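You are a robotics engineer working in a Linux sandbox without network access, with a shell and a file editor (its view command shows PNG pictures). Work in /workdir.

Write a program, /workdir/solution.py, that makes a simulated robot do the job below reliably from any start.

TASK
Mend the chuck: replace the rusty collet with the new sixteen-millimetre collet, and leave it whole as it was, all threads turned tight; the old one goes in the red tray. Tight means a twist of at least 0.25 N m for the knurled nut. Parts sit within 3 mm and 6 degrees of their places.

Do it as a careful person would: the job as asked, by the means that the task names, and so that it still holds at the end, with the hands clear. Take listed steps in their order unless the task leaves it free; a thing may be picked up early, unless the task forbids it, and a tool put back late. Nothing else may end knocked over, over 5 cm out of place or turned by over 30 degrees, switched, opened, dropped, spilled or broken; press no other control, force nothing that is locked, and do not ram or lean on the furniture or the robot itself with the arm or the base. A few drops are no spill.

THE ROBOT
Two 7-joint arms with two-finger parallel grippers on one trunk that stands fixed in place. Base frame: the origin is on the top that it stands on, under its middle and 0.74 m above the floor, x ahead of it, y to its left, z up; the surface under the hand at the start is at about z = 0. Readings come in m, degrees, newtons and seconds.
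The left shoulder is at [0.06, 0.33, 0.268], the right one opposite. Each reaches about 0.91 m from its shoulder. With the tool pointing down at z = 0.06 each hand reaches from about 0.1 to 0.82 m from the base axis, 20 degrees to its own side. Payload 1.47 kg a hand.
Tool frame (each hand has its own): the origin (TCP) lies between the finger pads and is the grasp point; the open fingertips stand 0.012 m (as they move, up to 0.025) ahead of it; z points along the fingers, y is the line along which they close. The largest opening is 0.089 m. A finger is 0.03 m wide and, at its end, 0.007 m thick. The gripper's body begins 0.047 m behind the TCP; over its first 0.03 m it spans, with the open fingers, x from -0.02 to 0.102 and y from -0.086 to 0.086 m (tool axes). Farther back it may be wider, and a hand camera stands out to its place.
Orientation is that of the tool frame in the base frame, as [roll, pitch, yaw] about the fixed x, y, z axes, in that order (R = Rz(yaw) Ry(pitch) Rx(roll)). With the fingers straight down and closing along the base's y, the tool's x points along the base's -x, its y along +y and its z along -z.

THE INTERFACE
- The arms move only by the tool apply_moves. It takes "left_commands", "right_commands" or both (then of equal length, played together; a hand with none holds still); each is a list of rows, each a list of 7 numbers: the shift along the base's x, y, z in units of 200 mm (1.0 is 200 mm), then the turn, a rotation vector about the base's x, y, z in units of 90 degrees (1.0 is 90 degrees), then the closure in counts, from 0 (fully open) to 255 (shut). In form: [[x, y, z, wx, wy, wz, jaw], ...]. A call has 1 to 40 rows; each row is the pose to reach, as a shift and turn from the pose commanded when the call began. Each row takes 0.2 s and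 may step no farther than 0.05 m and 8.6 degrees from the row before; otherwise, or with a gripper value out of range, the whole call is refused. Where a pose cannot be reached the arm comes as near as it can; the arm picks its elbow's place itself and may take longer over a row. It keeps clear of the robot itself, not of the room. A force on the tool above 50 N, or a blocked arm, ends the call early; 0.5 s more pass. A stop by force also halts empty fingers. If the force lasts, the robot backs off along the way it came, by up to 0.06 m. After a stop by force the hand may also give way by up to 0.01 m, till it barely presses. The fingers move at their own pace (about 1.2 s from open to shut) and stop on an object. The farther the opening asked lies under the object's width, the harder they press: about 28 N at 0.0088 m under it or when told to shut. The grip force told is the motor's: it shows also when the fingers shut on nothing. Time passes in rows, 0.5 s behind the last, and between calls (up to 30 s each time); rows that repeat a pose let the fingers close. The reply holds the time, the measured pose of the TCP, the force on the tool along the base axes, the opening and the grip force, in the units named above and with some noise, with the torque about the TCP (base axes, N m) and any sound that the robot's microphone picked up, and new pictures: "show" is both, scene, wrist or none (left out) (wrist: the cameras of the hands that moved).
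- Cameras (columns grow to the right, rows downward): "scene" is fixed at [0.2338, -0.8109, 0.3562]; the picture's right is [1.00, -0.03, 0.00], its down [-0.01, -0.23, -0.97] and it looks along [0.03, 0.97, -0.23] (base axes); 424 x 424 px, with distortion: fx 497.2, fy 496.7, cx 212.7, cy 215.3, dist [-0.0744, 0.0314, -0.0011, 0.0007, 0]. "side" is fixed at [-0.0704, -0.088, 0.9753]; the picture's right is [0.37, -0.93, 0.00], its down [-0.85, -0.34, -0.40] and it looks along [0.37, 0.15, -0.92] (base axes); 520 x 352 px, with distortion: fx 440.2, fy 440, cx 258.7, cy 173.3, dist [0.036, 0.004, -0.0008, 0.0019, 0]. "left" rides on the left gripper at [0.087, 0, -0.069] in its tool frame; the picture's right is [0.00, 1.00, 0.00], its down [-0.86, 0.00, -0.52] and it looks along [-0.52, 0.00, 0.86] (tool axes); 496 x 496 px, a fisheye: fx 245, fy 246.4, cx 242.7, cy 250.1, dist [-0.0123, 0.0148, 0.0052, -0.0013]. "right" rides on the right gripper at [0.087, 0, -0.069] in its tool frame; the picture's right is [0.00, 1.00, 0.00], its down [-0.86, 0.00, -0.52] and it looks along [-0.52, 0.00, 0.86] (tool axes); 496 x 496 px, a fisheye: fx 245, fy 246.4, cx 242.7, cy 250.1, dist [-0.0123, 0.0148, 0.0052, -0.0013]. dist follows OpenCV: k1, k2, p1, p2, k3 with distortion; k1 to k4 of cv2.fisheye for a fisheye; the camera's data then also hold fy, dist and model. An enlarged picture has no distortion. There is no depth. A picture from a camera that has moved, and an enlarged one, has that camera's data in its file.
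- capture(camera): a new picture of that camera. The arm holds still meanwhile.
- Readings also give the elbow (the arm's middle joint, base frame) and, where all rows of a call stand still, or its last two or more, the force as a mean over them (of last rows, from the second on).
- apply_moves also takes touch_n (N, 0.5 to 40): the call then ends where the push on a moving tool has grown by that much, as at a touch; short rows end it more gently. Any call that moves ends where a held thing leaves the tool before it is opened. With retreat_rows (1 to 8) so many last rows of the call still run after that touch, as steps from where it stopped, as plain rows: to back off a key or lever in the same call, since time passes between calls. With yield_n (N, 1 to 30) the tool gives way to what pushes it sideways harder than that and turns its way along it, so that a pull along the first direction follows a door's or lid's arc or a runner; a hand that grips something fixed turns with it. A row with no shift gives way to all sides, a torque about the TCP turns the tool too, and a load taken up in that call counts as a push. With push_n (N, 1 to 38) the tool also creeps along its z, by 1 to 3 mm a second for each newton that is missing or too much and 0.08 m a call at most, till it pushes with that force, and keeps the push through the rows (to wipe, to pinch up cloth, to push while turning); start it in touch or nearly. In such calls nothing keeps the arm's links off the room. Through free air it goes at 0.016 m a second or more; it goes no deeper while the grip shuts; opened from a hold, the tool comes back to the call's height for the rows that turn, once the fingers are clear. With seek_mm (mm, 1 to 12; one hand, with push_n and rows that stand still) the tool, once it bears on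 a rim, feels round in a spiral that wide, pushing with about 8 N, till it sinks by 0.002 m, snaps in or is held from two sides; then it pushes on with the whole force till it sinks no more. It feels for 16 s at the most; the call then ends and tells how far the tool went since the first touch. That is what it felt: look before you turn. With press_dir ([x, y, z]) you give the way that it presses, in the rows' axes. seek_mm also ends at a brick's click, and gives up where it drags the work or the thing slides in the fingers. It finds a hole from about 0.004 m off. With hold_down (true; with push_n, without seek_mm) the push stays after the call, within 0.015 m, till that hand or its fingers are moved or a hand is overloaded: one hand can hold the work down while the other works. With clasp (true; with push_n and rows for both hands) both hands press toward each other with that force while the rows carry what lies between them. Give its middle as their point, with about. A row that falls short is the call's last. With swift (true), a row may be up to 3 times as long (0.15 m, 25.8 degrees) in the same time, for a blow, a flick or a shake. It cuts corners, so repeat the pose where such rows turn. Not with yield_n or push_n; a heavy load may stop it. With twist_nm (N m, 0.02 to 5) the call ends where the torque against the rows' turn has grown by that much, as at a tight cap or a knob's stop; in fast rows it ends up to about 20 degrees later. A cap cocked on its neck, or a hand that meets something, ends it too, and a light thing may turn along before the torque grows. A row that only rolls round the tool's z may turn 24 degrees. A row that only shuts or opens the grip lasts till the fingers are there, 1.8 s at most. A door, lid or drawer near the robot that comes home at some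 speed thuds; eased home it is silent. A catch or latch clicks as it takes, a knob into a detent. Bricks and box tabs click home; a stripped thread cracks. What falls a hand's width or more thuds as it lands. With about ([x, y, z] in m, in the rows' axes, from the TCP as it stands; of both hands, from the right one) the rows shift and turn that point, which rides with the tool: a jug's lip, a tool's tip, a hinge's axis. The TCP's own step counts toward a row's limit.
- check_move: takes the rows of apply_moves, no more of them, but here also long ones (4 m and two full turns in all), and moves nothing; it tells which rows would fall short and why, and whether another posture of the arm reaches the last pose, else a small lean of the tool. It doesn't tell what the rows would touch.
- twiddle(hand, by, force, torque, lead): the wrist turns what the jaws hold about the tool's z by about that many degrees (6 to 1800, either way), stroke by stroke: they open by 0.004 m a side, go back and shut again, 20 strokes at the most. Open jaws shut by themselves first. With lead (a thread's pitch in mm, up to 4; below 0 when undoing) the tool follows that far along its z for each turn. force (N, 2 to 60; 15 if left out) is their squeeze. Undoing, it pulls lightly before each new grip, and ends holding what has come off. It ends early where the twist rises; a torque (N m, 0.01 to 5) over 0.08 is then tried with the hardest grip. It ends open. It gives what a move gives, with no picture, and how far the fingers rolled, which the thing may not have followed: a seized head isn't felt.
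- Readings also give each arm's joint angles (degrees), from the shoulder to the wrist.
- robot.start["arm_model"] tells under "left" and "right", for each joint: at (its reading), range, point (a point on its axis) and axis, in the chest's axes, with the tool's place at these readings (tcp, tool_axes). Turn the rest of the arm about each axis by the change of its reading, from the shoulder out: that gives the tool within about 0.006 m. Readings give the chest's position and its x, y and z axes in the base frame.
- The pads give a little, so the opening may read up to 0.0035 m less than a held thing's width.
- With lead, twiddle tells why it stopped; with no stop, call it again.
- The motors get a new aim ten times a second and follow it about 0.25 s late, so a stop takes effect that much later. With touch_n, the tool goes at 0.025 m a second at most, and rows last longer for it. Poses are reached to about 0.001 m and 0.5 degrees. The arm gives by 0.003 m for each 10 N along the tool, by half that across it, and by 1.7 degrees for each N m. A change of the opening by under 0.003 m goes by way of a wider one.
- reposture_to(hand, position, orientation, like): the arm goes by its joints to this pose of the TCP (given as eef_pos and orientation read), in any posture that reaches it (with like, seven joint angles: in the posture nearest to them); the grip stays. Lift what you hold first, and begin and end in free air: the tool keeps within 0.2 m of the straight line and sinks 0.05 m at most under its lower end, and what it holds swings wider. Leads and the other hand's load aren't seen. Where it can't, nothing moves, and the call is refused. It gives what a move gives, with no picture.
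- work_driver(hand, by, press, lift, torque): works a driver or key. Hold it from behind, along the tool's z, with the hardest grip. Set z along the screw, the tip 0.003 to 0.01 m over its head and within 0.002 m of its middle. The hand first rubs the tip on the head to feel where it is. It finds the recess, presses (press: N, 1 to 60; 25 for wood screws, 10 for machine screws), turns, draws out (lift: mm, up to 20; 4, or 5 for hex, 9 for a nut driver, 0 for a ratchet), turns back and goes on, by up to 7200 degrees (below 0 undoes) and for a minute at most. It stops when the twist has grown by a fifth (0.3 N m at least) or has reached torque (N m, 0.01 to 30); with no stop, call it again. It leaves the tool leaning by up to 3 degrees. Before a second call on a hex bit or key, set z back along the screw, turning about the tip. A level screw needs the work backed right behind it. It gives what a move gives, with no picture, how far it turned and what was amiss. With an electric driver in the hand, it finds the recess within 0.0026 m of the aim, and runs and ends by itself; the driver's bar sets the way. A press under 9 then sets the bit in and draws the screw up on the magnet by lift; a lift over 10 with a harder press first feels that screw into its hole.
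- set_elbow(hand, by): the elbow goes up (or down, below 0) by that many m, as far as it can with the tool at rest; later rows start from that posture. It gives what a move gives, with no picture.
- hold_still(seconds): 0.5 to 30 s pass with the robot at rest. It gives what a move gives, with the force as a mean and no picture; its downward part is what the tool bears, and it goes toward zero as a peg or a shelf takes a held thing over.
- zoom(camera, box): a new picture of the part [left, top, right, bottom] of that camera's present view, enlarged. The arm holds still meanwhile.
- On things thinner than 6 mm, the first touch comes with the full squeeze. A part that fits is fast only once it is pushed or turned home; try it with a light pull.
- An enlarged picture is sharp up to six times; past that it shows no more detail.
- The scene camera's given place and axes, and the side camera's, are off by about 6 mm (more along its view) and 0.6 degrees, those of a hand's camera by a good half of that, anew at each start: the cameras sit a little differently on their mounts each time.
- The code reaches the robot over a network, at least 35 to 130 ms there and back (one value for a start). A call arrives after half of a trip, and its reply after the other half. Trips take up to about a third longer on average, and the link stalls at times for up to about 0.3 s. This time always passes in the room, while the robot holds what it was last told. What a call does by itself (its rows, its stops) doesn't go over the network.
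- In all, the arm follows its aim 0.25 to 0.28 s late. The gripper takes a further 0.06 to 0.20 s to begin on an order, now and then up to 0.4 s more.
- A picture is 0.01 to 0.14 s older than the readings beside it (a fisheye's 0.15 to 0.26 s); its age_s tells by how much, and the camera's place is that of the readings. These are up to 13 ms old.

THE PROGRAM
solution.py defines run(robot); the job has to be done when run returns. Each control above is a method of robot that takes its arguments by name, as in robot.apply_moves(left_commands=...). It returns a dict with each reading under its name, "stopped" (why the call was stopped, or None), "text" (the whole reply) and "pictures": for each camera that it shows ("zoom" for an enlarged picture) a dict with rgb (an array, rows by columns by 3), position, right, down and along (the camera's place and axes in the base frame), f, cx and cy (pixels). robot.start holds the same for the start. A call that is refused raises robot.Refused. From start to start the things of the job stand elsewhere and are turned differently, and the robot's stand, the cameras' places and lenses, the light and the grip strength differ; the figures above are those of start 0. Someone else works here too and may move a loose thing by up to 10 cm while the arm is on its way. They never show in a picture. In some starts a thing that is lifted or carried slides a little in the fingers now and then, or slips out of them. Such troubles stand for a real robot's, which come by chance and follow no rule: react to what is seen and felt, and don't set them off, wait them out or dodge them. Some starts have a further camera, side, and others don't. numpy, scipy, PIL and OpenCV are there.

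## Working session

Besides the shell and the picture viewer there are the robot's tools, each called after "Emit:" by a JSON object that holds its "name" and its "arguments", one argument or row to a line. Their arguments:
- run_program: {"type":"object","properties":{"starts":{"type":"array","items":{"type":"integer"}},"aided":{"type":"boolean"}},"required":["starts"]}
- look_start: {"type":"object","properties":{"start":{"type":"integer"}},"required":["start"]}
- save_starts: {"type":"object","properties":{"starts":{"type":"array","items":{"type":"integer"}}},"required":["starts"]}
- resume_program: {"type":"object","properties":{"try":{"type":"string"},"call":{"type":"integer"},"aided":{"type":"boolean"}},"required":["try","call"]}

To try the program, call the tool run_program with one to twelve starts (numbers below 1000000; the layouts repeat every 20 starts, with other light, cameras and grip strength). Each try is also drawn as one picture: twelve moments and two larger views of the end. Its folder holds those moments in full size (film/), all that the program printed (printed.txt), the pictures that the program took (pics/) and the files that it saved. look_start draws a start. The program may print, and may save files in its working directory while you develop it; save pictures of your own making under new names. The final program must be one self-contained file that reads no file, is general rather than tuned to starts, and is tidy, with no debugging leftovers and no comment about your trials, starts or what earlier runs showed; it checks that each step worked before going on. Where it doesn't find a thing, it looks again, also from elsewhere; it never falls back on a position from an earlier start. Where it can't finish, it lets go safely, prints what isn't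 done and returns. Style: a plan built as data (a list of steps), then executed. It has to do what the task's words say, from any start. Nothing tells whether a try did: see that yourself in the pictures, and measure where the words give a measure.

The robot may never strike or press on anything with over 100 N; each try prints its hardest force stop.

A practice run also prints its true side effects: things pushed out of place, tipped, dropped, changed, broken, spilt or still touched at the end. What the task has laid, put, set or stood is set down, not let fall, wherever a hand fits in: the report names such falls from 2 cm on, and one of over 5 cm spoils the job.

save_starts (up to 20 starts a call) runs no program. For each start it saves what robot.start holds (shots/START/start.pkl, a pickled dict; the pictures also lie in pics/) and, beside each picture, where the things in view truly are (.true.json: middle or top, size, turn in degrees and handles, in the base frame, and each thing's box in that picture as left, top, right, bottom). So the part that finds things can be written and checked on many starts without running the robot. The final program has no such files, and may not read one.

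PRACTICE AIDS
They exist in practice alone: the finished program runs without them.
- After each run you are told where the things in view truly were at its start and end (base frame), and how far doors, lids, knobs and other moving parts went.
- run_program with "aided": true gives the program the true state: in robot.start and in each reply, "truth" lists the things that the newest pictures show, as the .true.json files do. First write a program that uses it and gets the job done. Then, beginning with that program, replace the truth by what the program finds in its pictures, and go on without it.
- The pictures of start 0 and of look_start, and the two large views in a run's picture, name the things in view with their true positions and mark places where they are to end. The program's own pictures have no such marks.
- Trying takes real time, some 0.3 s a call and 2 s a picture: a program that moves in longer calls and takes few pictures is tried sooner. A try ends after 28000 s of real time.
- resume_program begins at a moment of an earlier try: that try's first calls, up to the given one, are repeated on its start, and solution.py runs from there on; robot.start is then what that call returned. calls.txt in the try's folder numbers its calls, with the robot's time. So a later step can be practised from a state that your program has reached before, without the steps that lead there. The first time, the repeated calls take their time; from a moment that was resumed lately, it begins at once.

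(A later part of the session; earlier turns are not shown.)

View /workdir/view/m0.png

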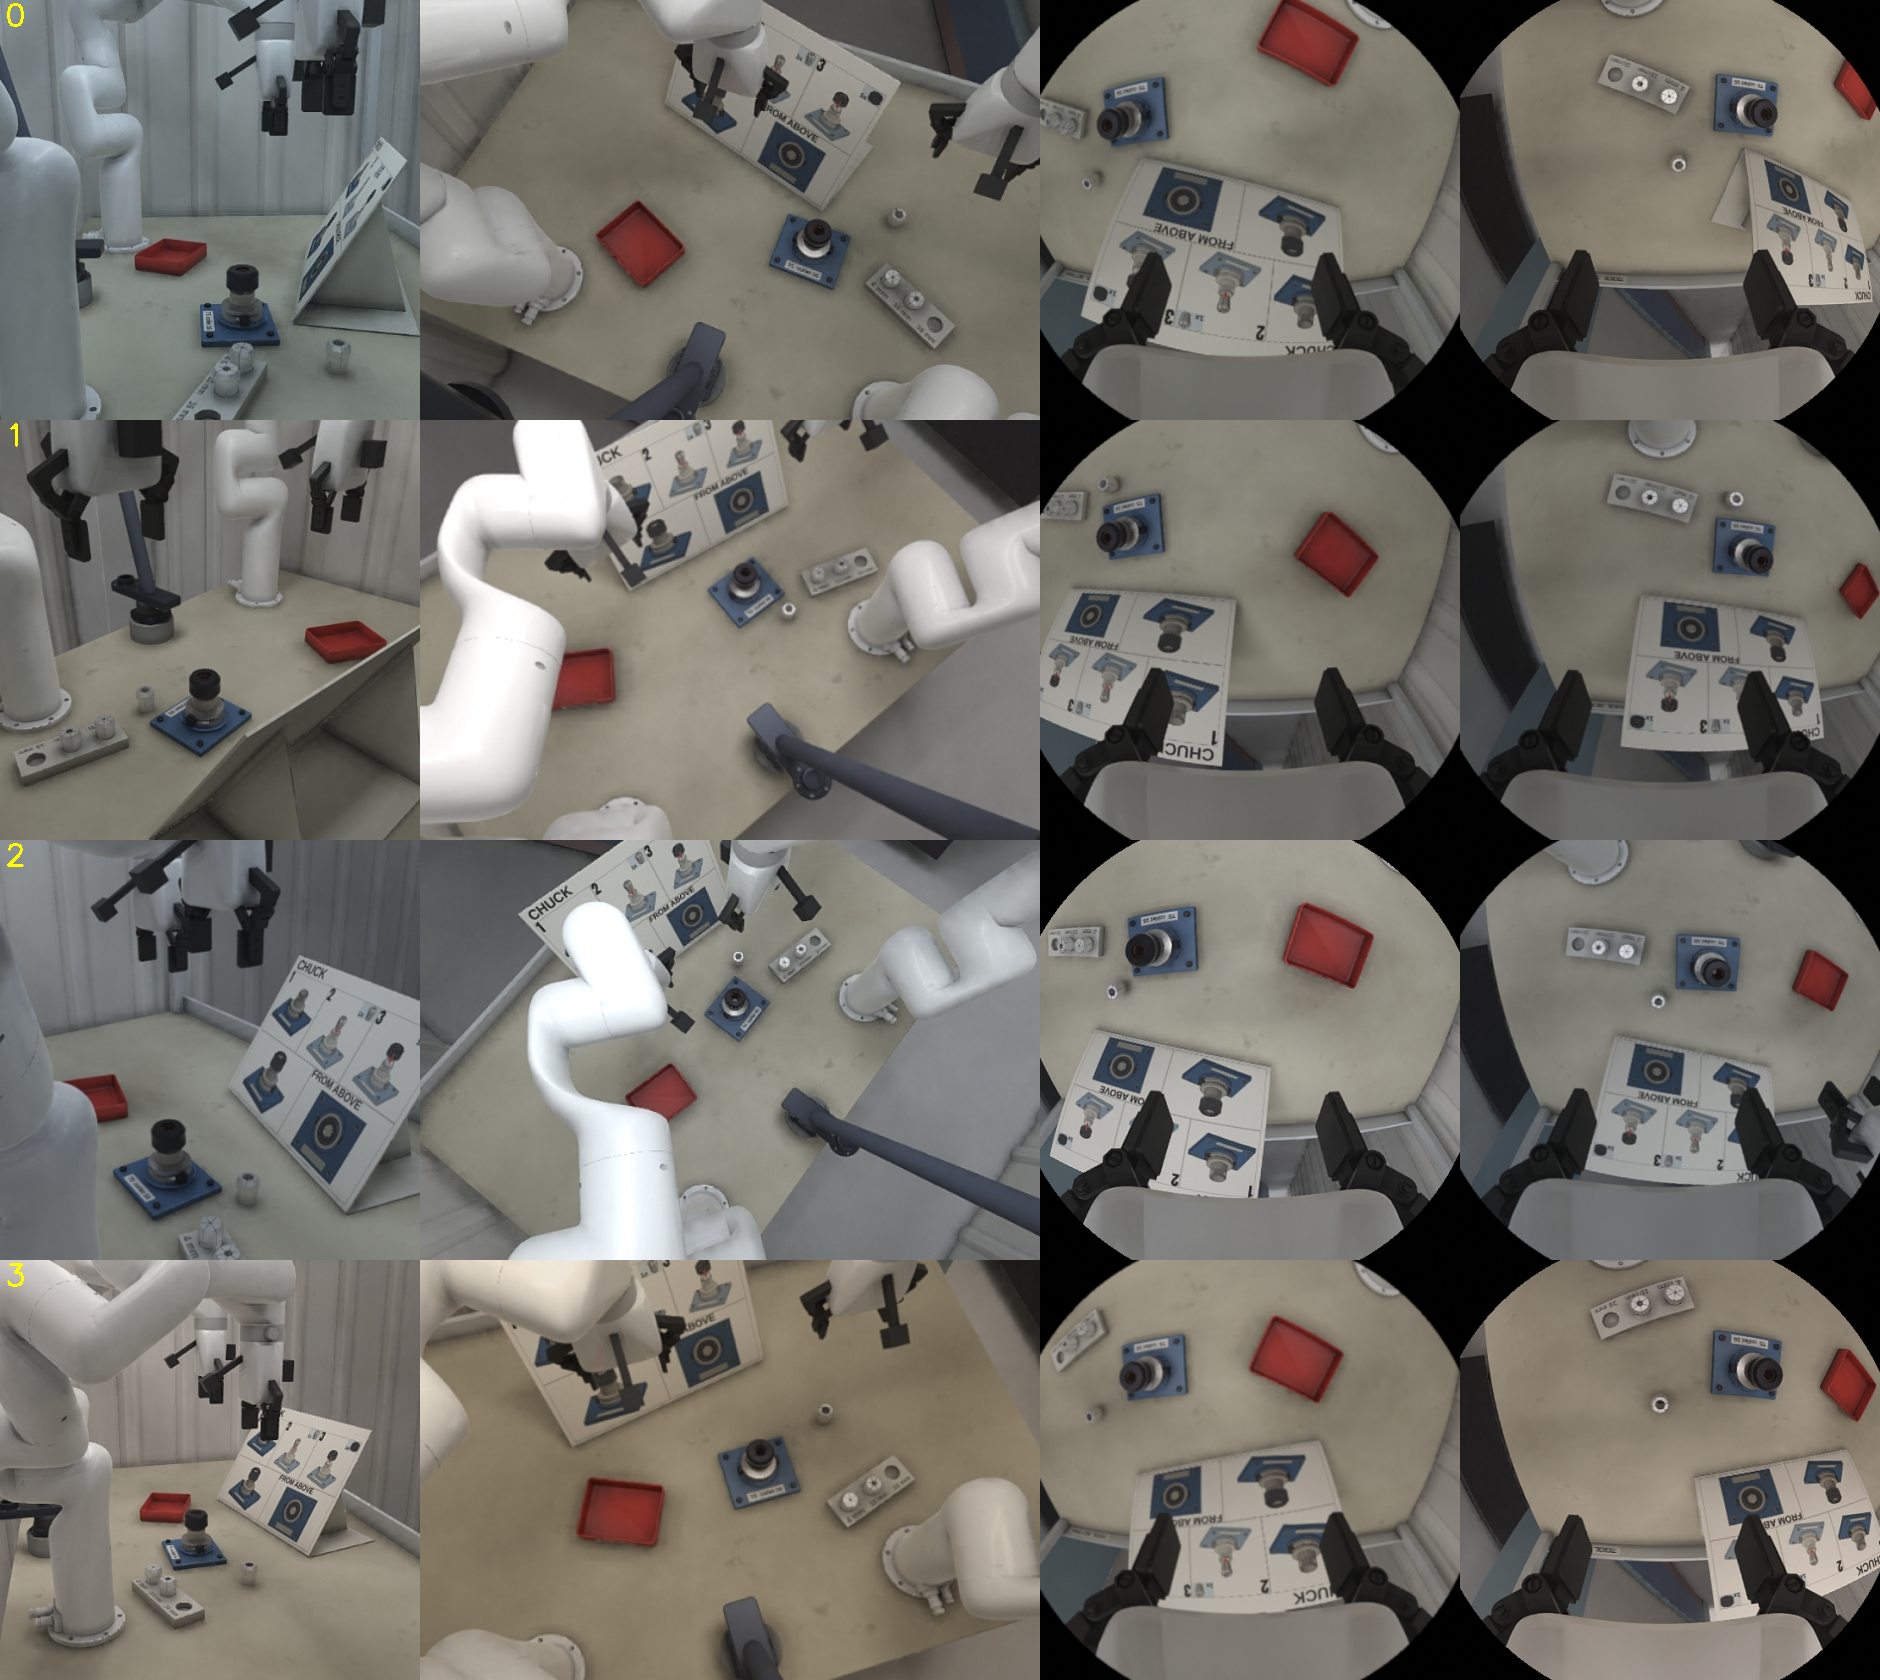

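View /workdir/view/m2.png

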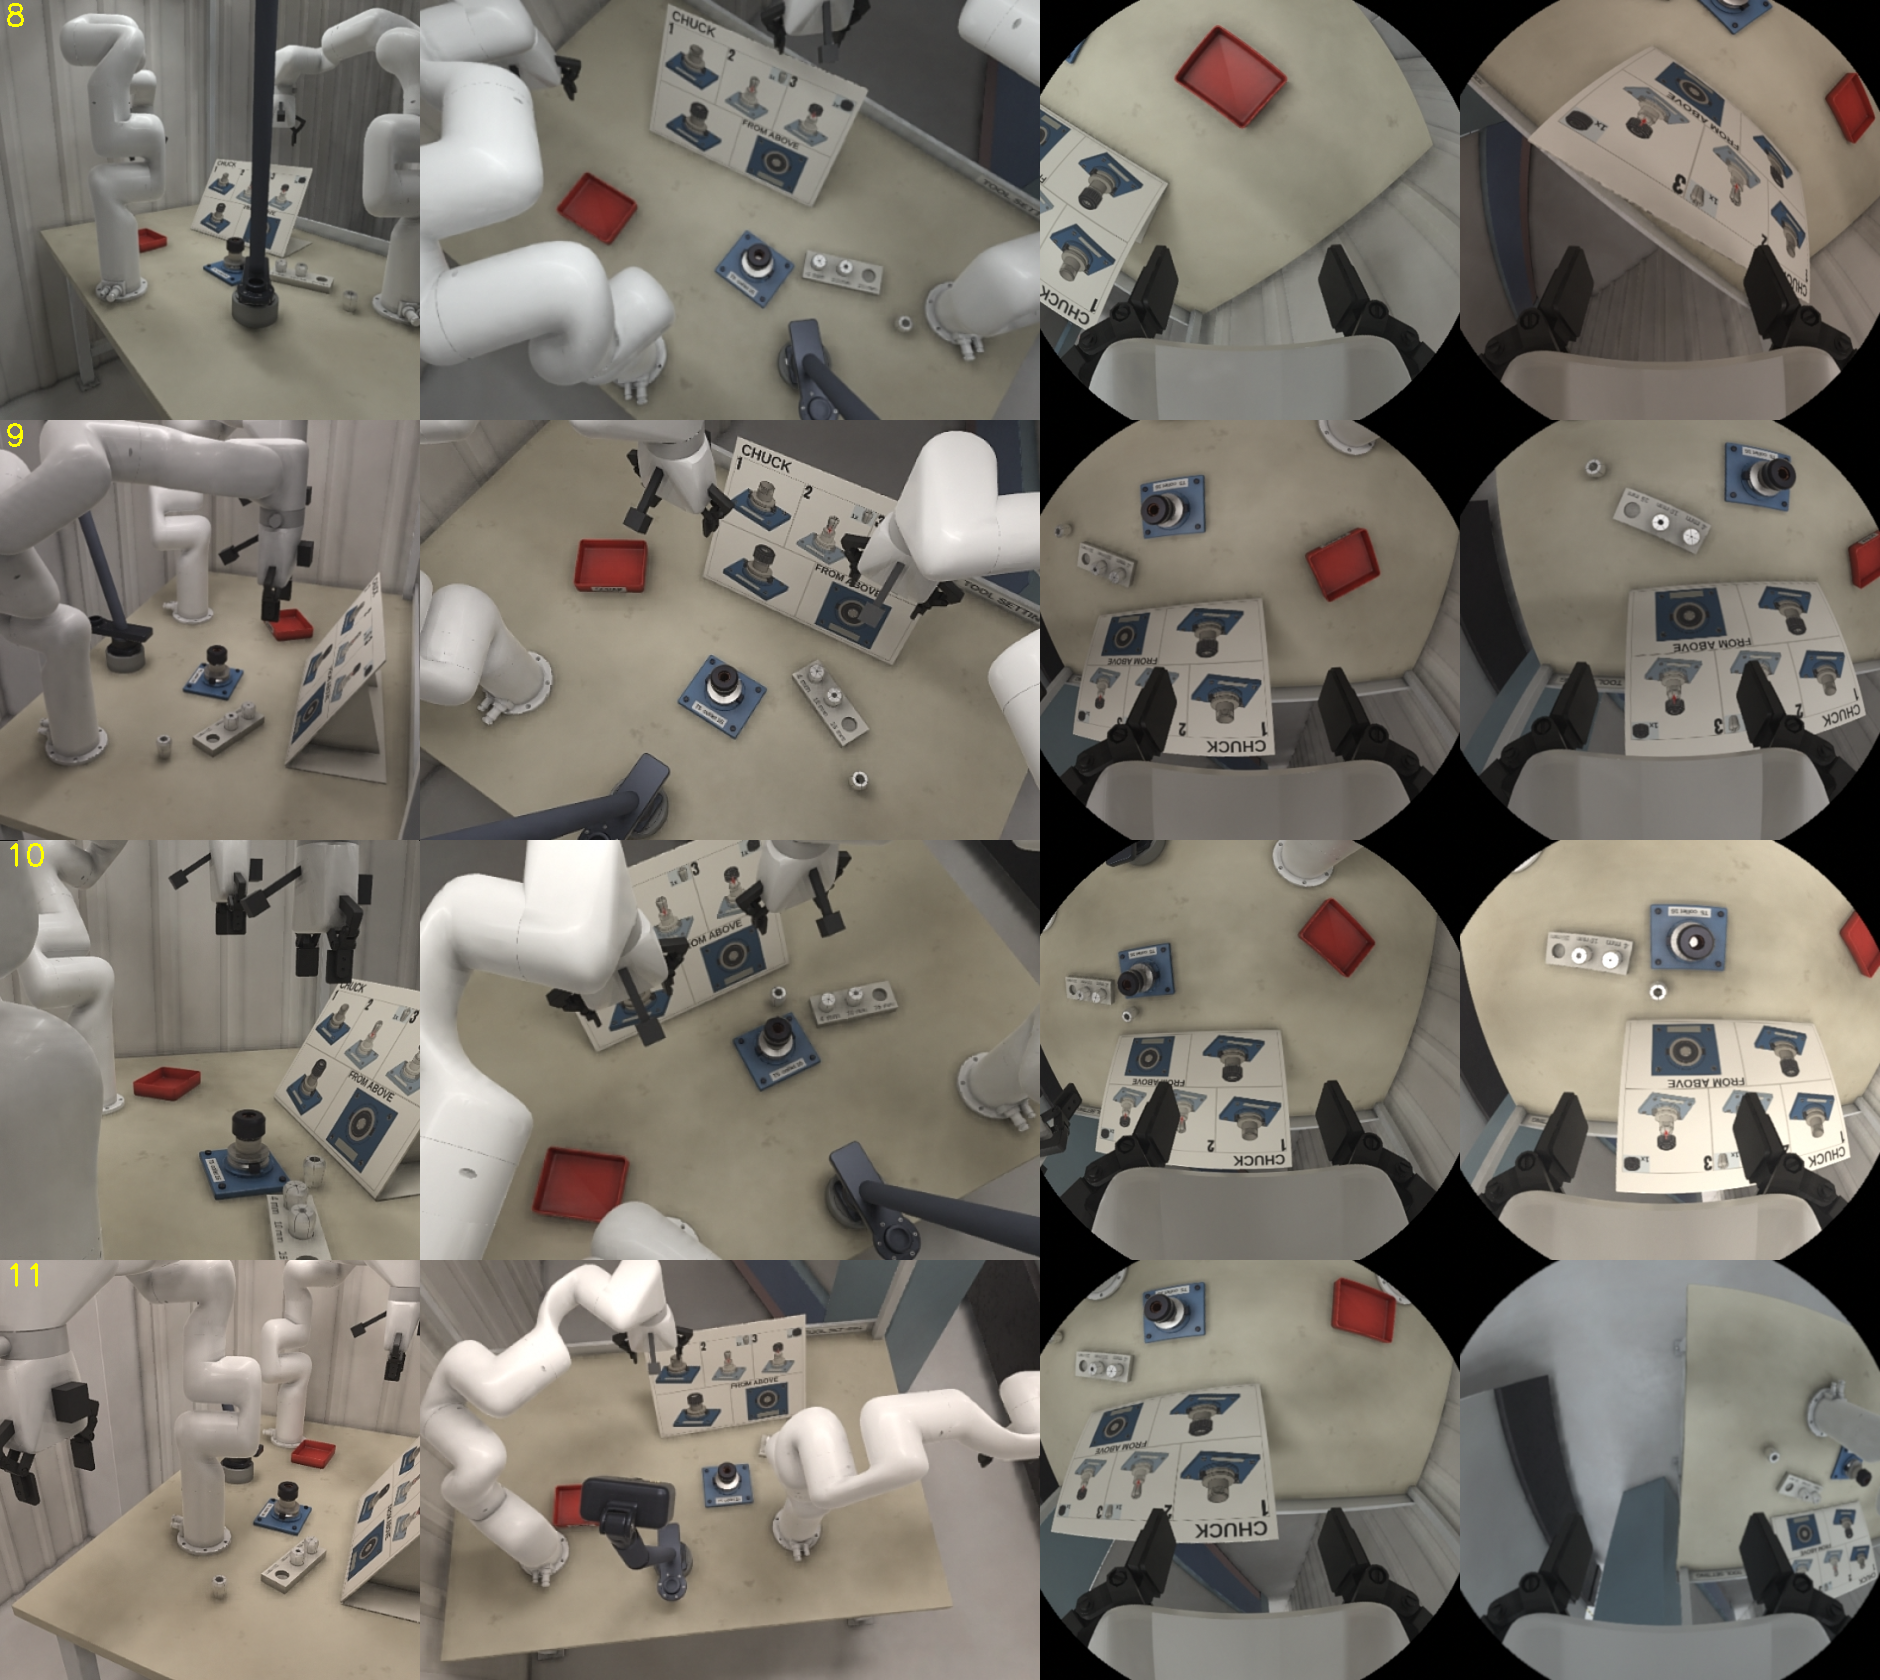

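View /workdir/view/m1.png

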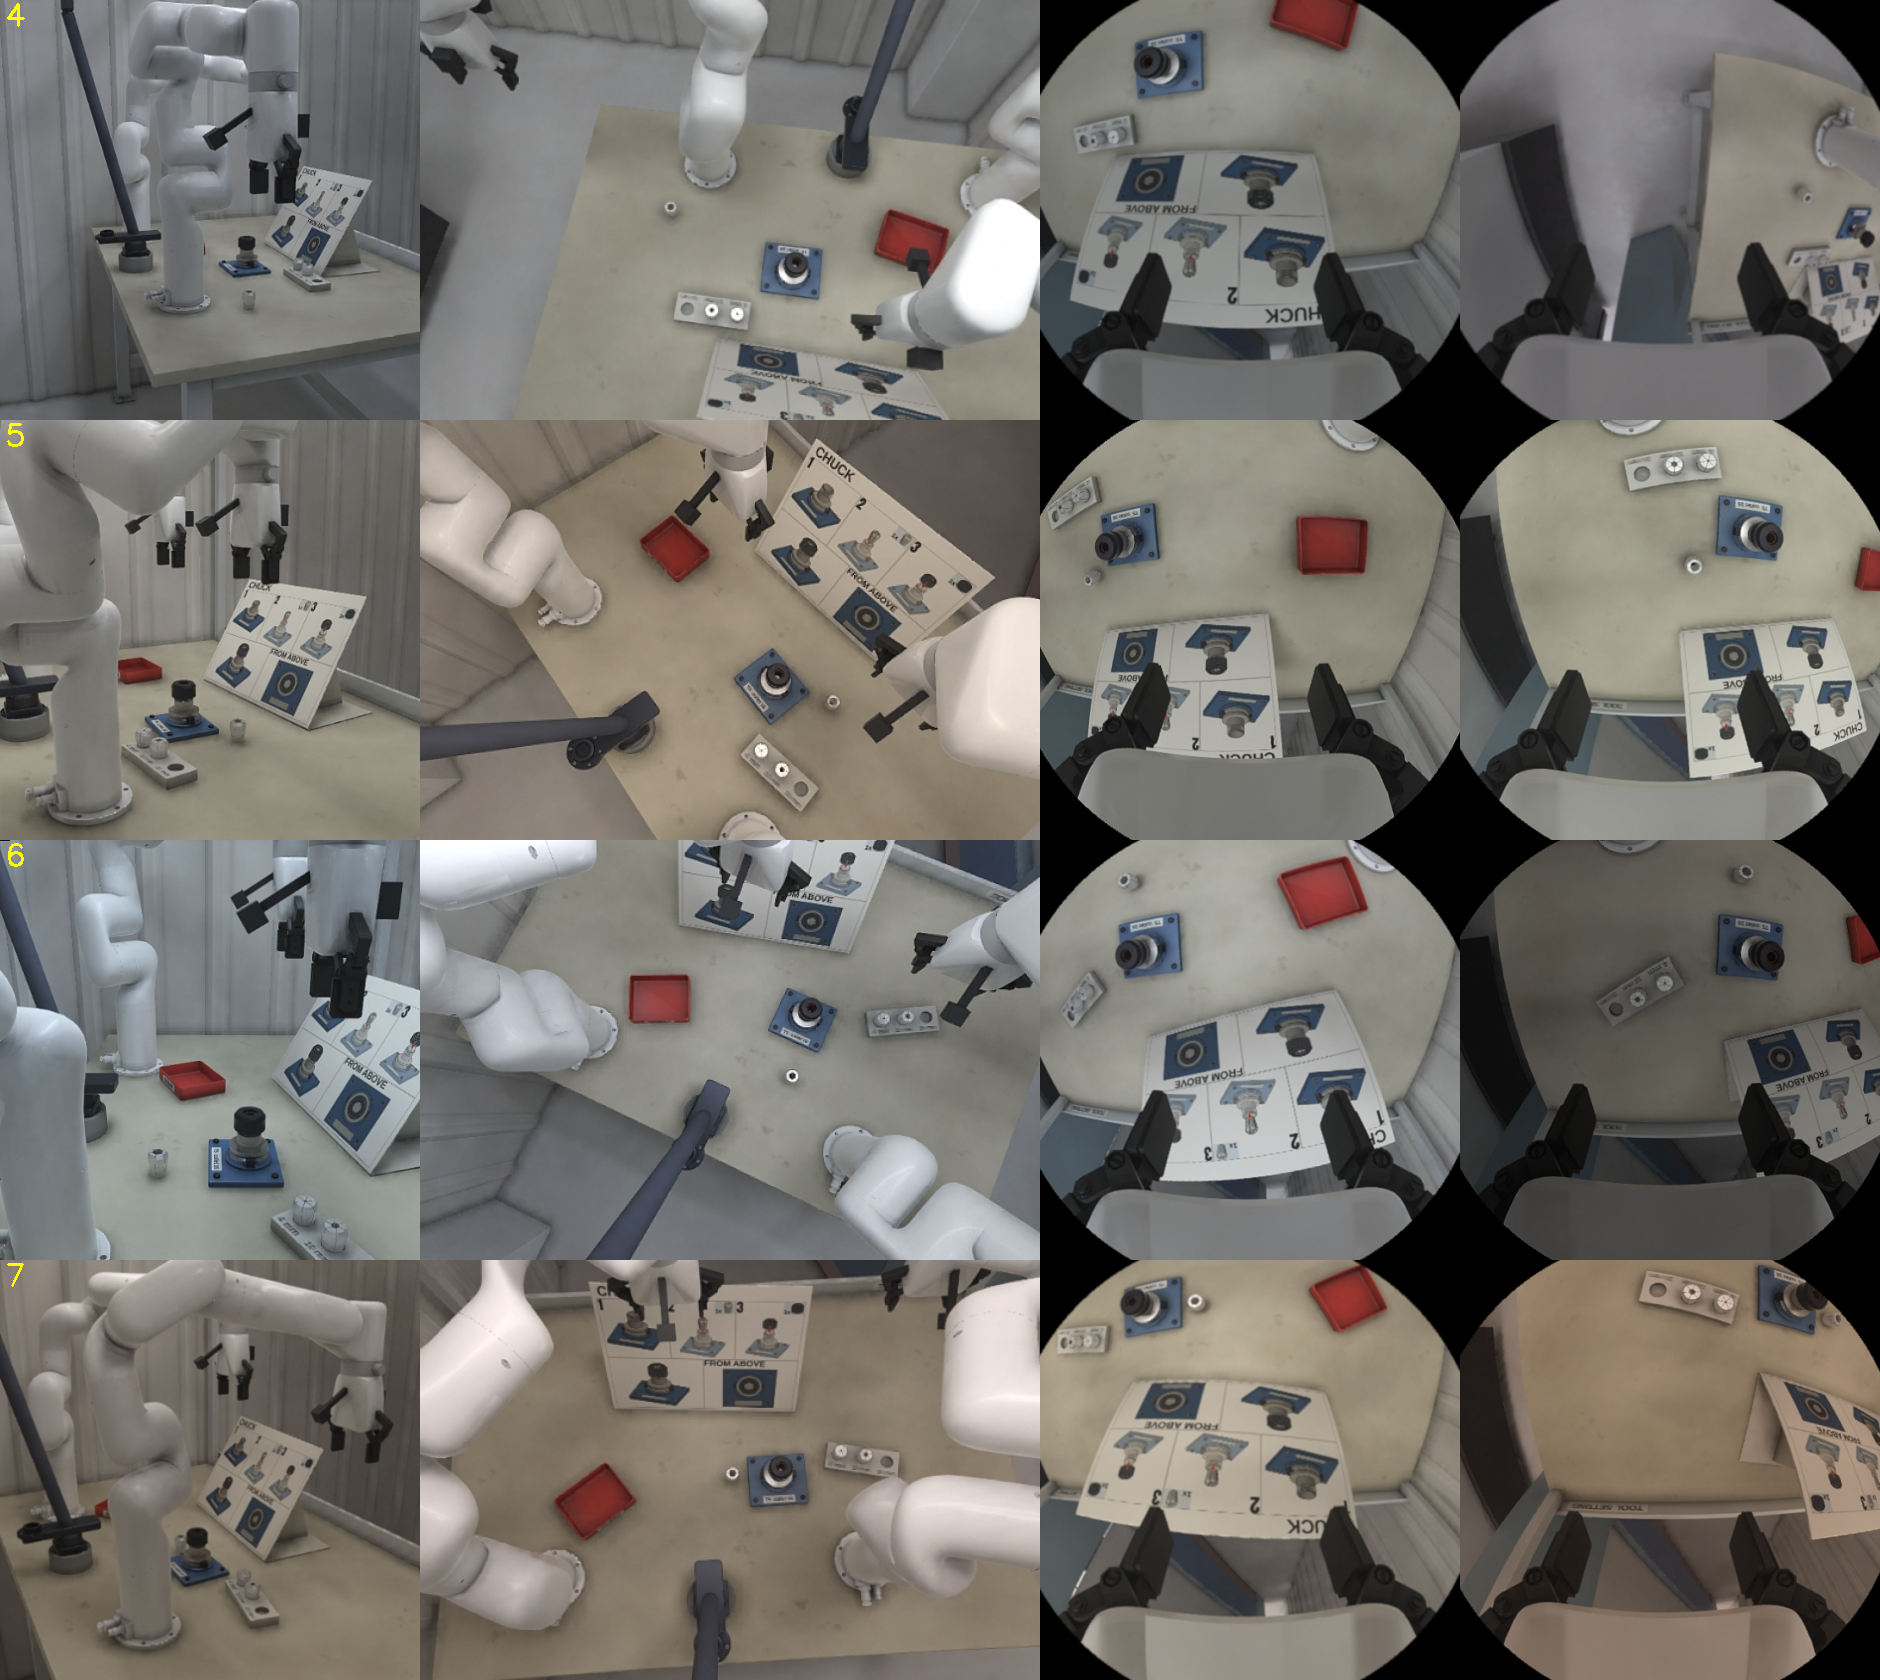

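View /workdir/view/m3.png

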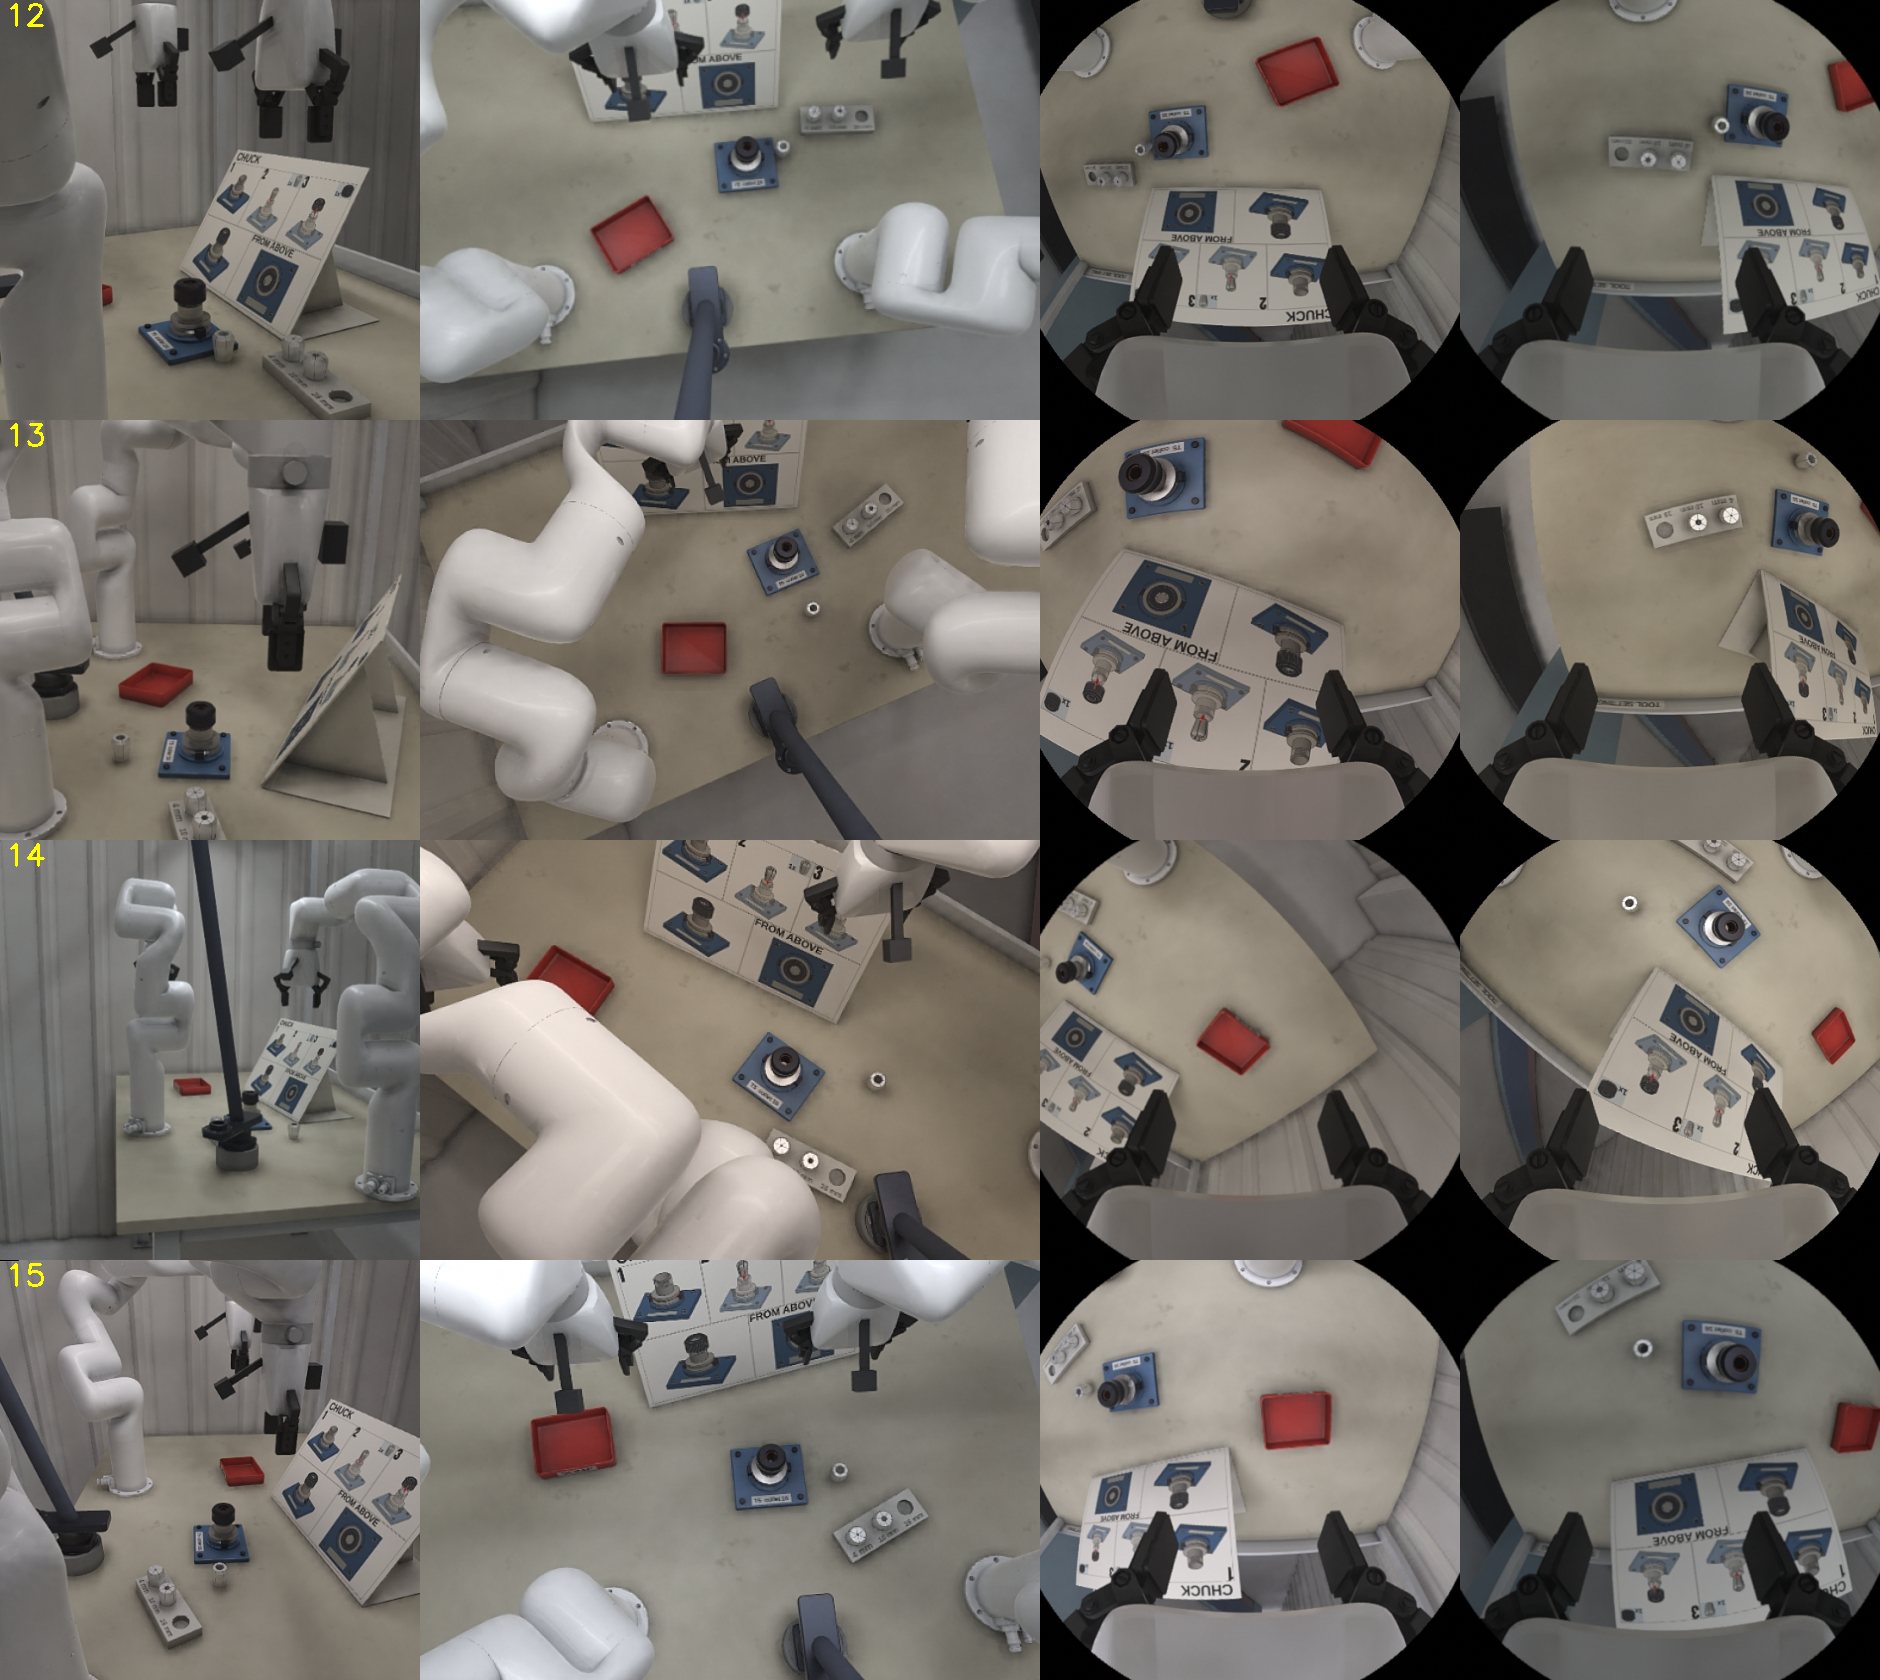

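View /workdir/view/m4.png

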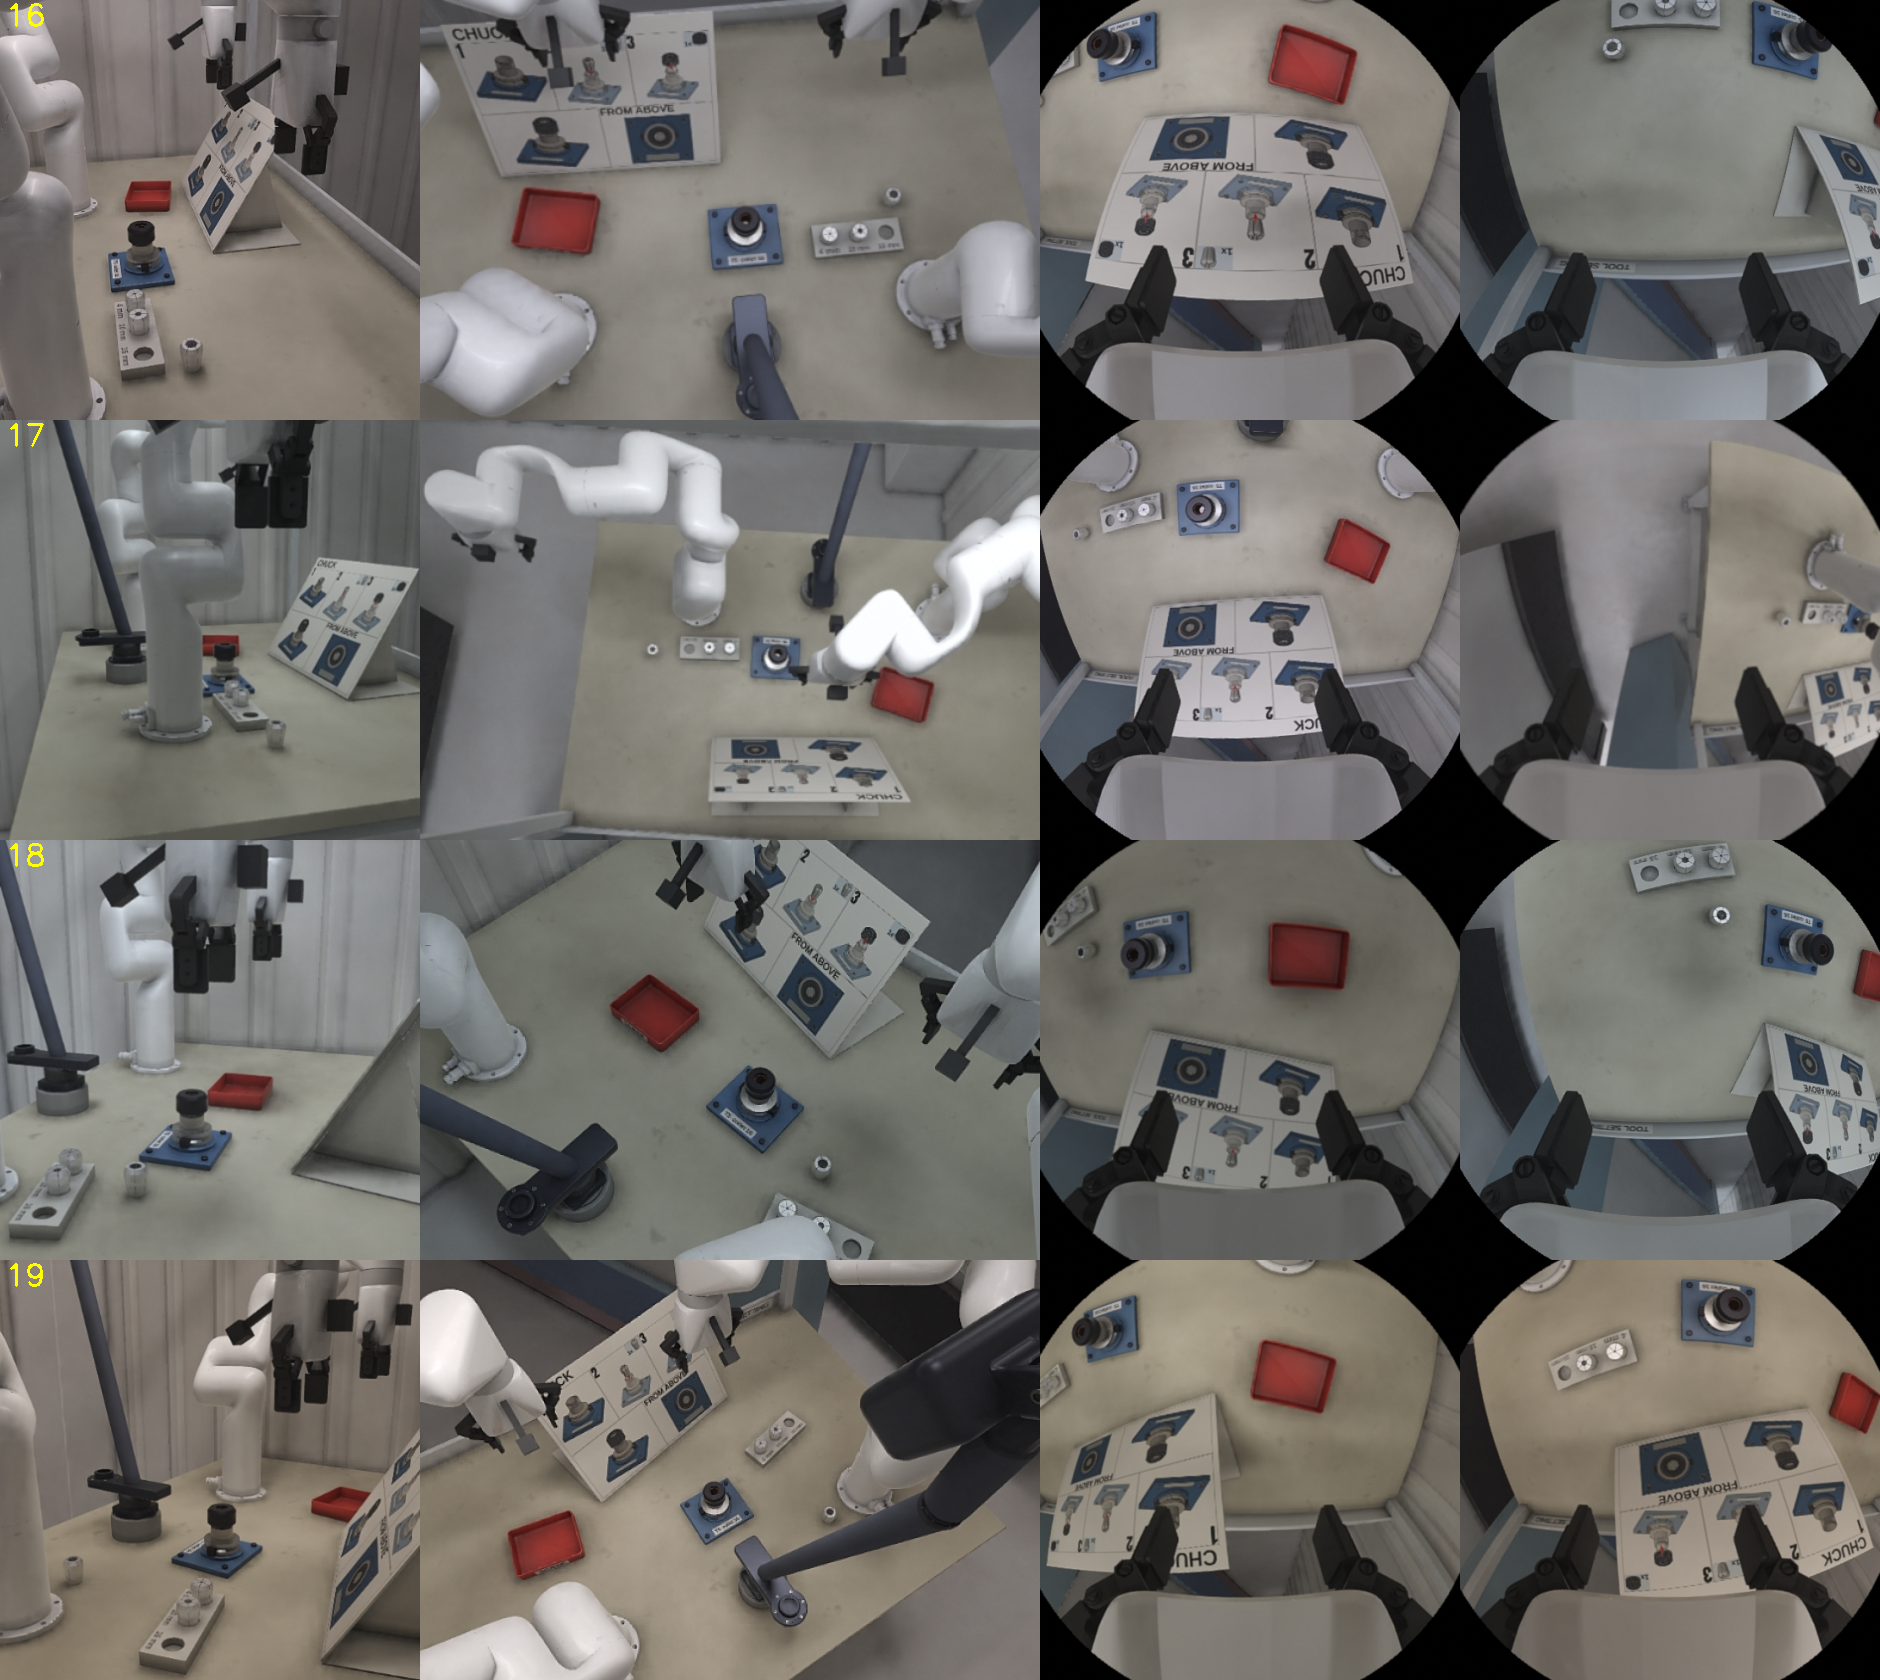

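```bash
cd /workdir; cat > dev/base.py <<'E'
import numpy as np, cv2, pickle
from scipy.spatial.transform import Rotation as Rot
from PIL import Image
class Arm:
    def __init__(s, robot, side):
        s.robot=robot; s.side=side; s.r=robot.start; s.jaw=0
    def pos(s): return np.array(s.r[s.side+'_eef_pos'])
    def rot(s): return Rot.from_euler('xyz', s.r[s.side+'_orientation'], degrees=True)
    def rep(s,tag=''):
        r=s.r;k=s.side
        print(tag,'t',r['time'],r[k+'_eef_pos'],r[k+'_orientation'],'F',r[k+'_ft_force'],'M',r[k+'_moment'],'gap',r[k+'_finger_gap'],r[k+'_gripper_force'],r[k+'_joint angles'],r['stopped'])
    def go(s,p=None,R=None,jaw=None,step=0.04,hold=0,**kw):
        p=s.pos() if p is None else np.array(p,float)
        R=s.rot() if R is None else R
        if jaw is not None: s.jaw=jaw
        d=p-s.pos(); w=(R*s.rot().inv()).as_rotvec(degrees=True)
        n=int(max(1,np.ceil(np.linalg.norm(d)/step),np.ceil(np.linalg.norm(w)/8)))
        rows=[[*(d*(i+1)/n/0.2),*(w*(i+1)/n/90),s.jaw] for i in range(n)]
        rows+= [rows[-1]]*hold
        s.r=s.robot.apply_moves(**{s.side+'_commands':[[float(x) for x in r] for r in rows]},**kw)
        s.rep('go')
        return s.r
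def down(yaw=0,pitch=0):
    return Rot.from_euler('z',yaw,degrees=True)*Rot.from_euler('y',pitch,degrees=True)*Rot.from_euler('xyz',[180,0,180],degrees=True)
def jawof(w): return float(np.clip(255*(1-w/0.089),0,255))
def truth(r,name):
    for t in r['truth'] if isinstance(r['truth'],list) else r['truth']['things']:
        if t['name']==name: return t
E
cat dev/base.py > solution.py; cat >> solution.py <<'E'
def run(robot):
    print(robot.start['truth'])
    L=Arm(robot,'left'); A=Arm(robot,'right')
    r=robot.zoom(camera='left',box=[60,170,370,420]); print(r['text']); print({k:v for k,v in r['pictures']['zoom'].items() if k!='rgb'}, r['pictures']['zoom']['rgb'].shape)
    r=robot.zoom(camera='side',box=[205,0,410,180])
    r=robot.zoom(camera='scene',box=[190,250,300,360])
    r=robot.zoom(camera='scene',box=[310,330,380,400])
    L.go([0.3,0.3,0.35])
    A.r=L.r
    A.go([0.305,-0.11,0.346])
    A.go([0.305,-0.11,0.16],show='wrist')
    r=robot.zoom(camera='right',box=[180,180,310,310])
    print({k:v for k,v in r['pictures']['zoom'].items() if k!='rgb'}, r['pictures']['zoom']['rgb'].shape)
    A.go([0.305,-0.11,0.2])
    A.go([0.418,-0.244,0.2])
    A.go([0.418,-0.244,0.10],show='wrist')
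    r=robot.zoom(camera='right',box=[200,200,285,285])
    A.go([0.35,-0.244,0.2])
E
```

```text
(no output)
```

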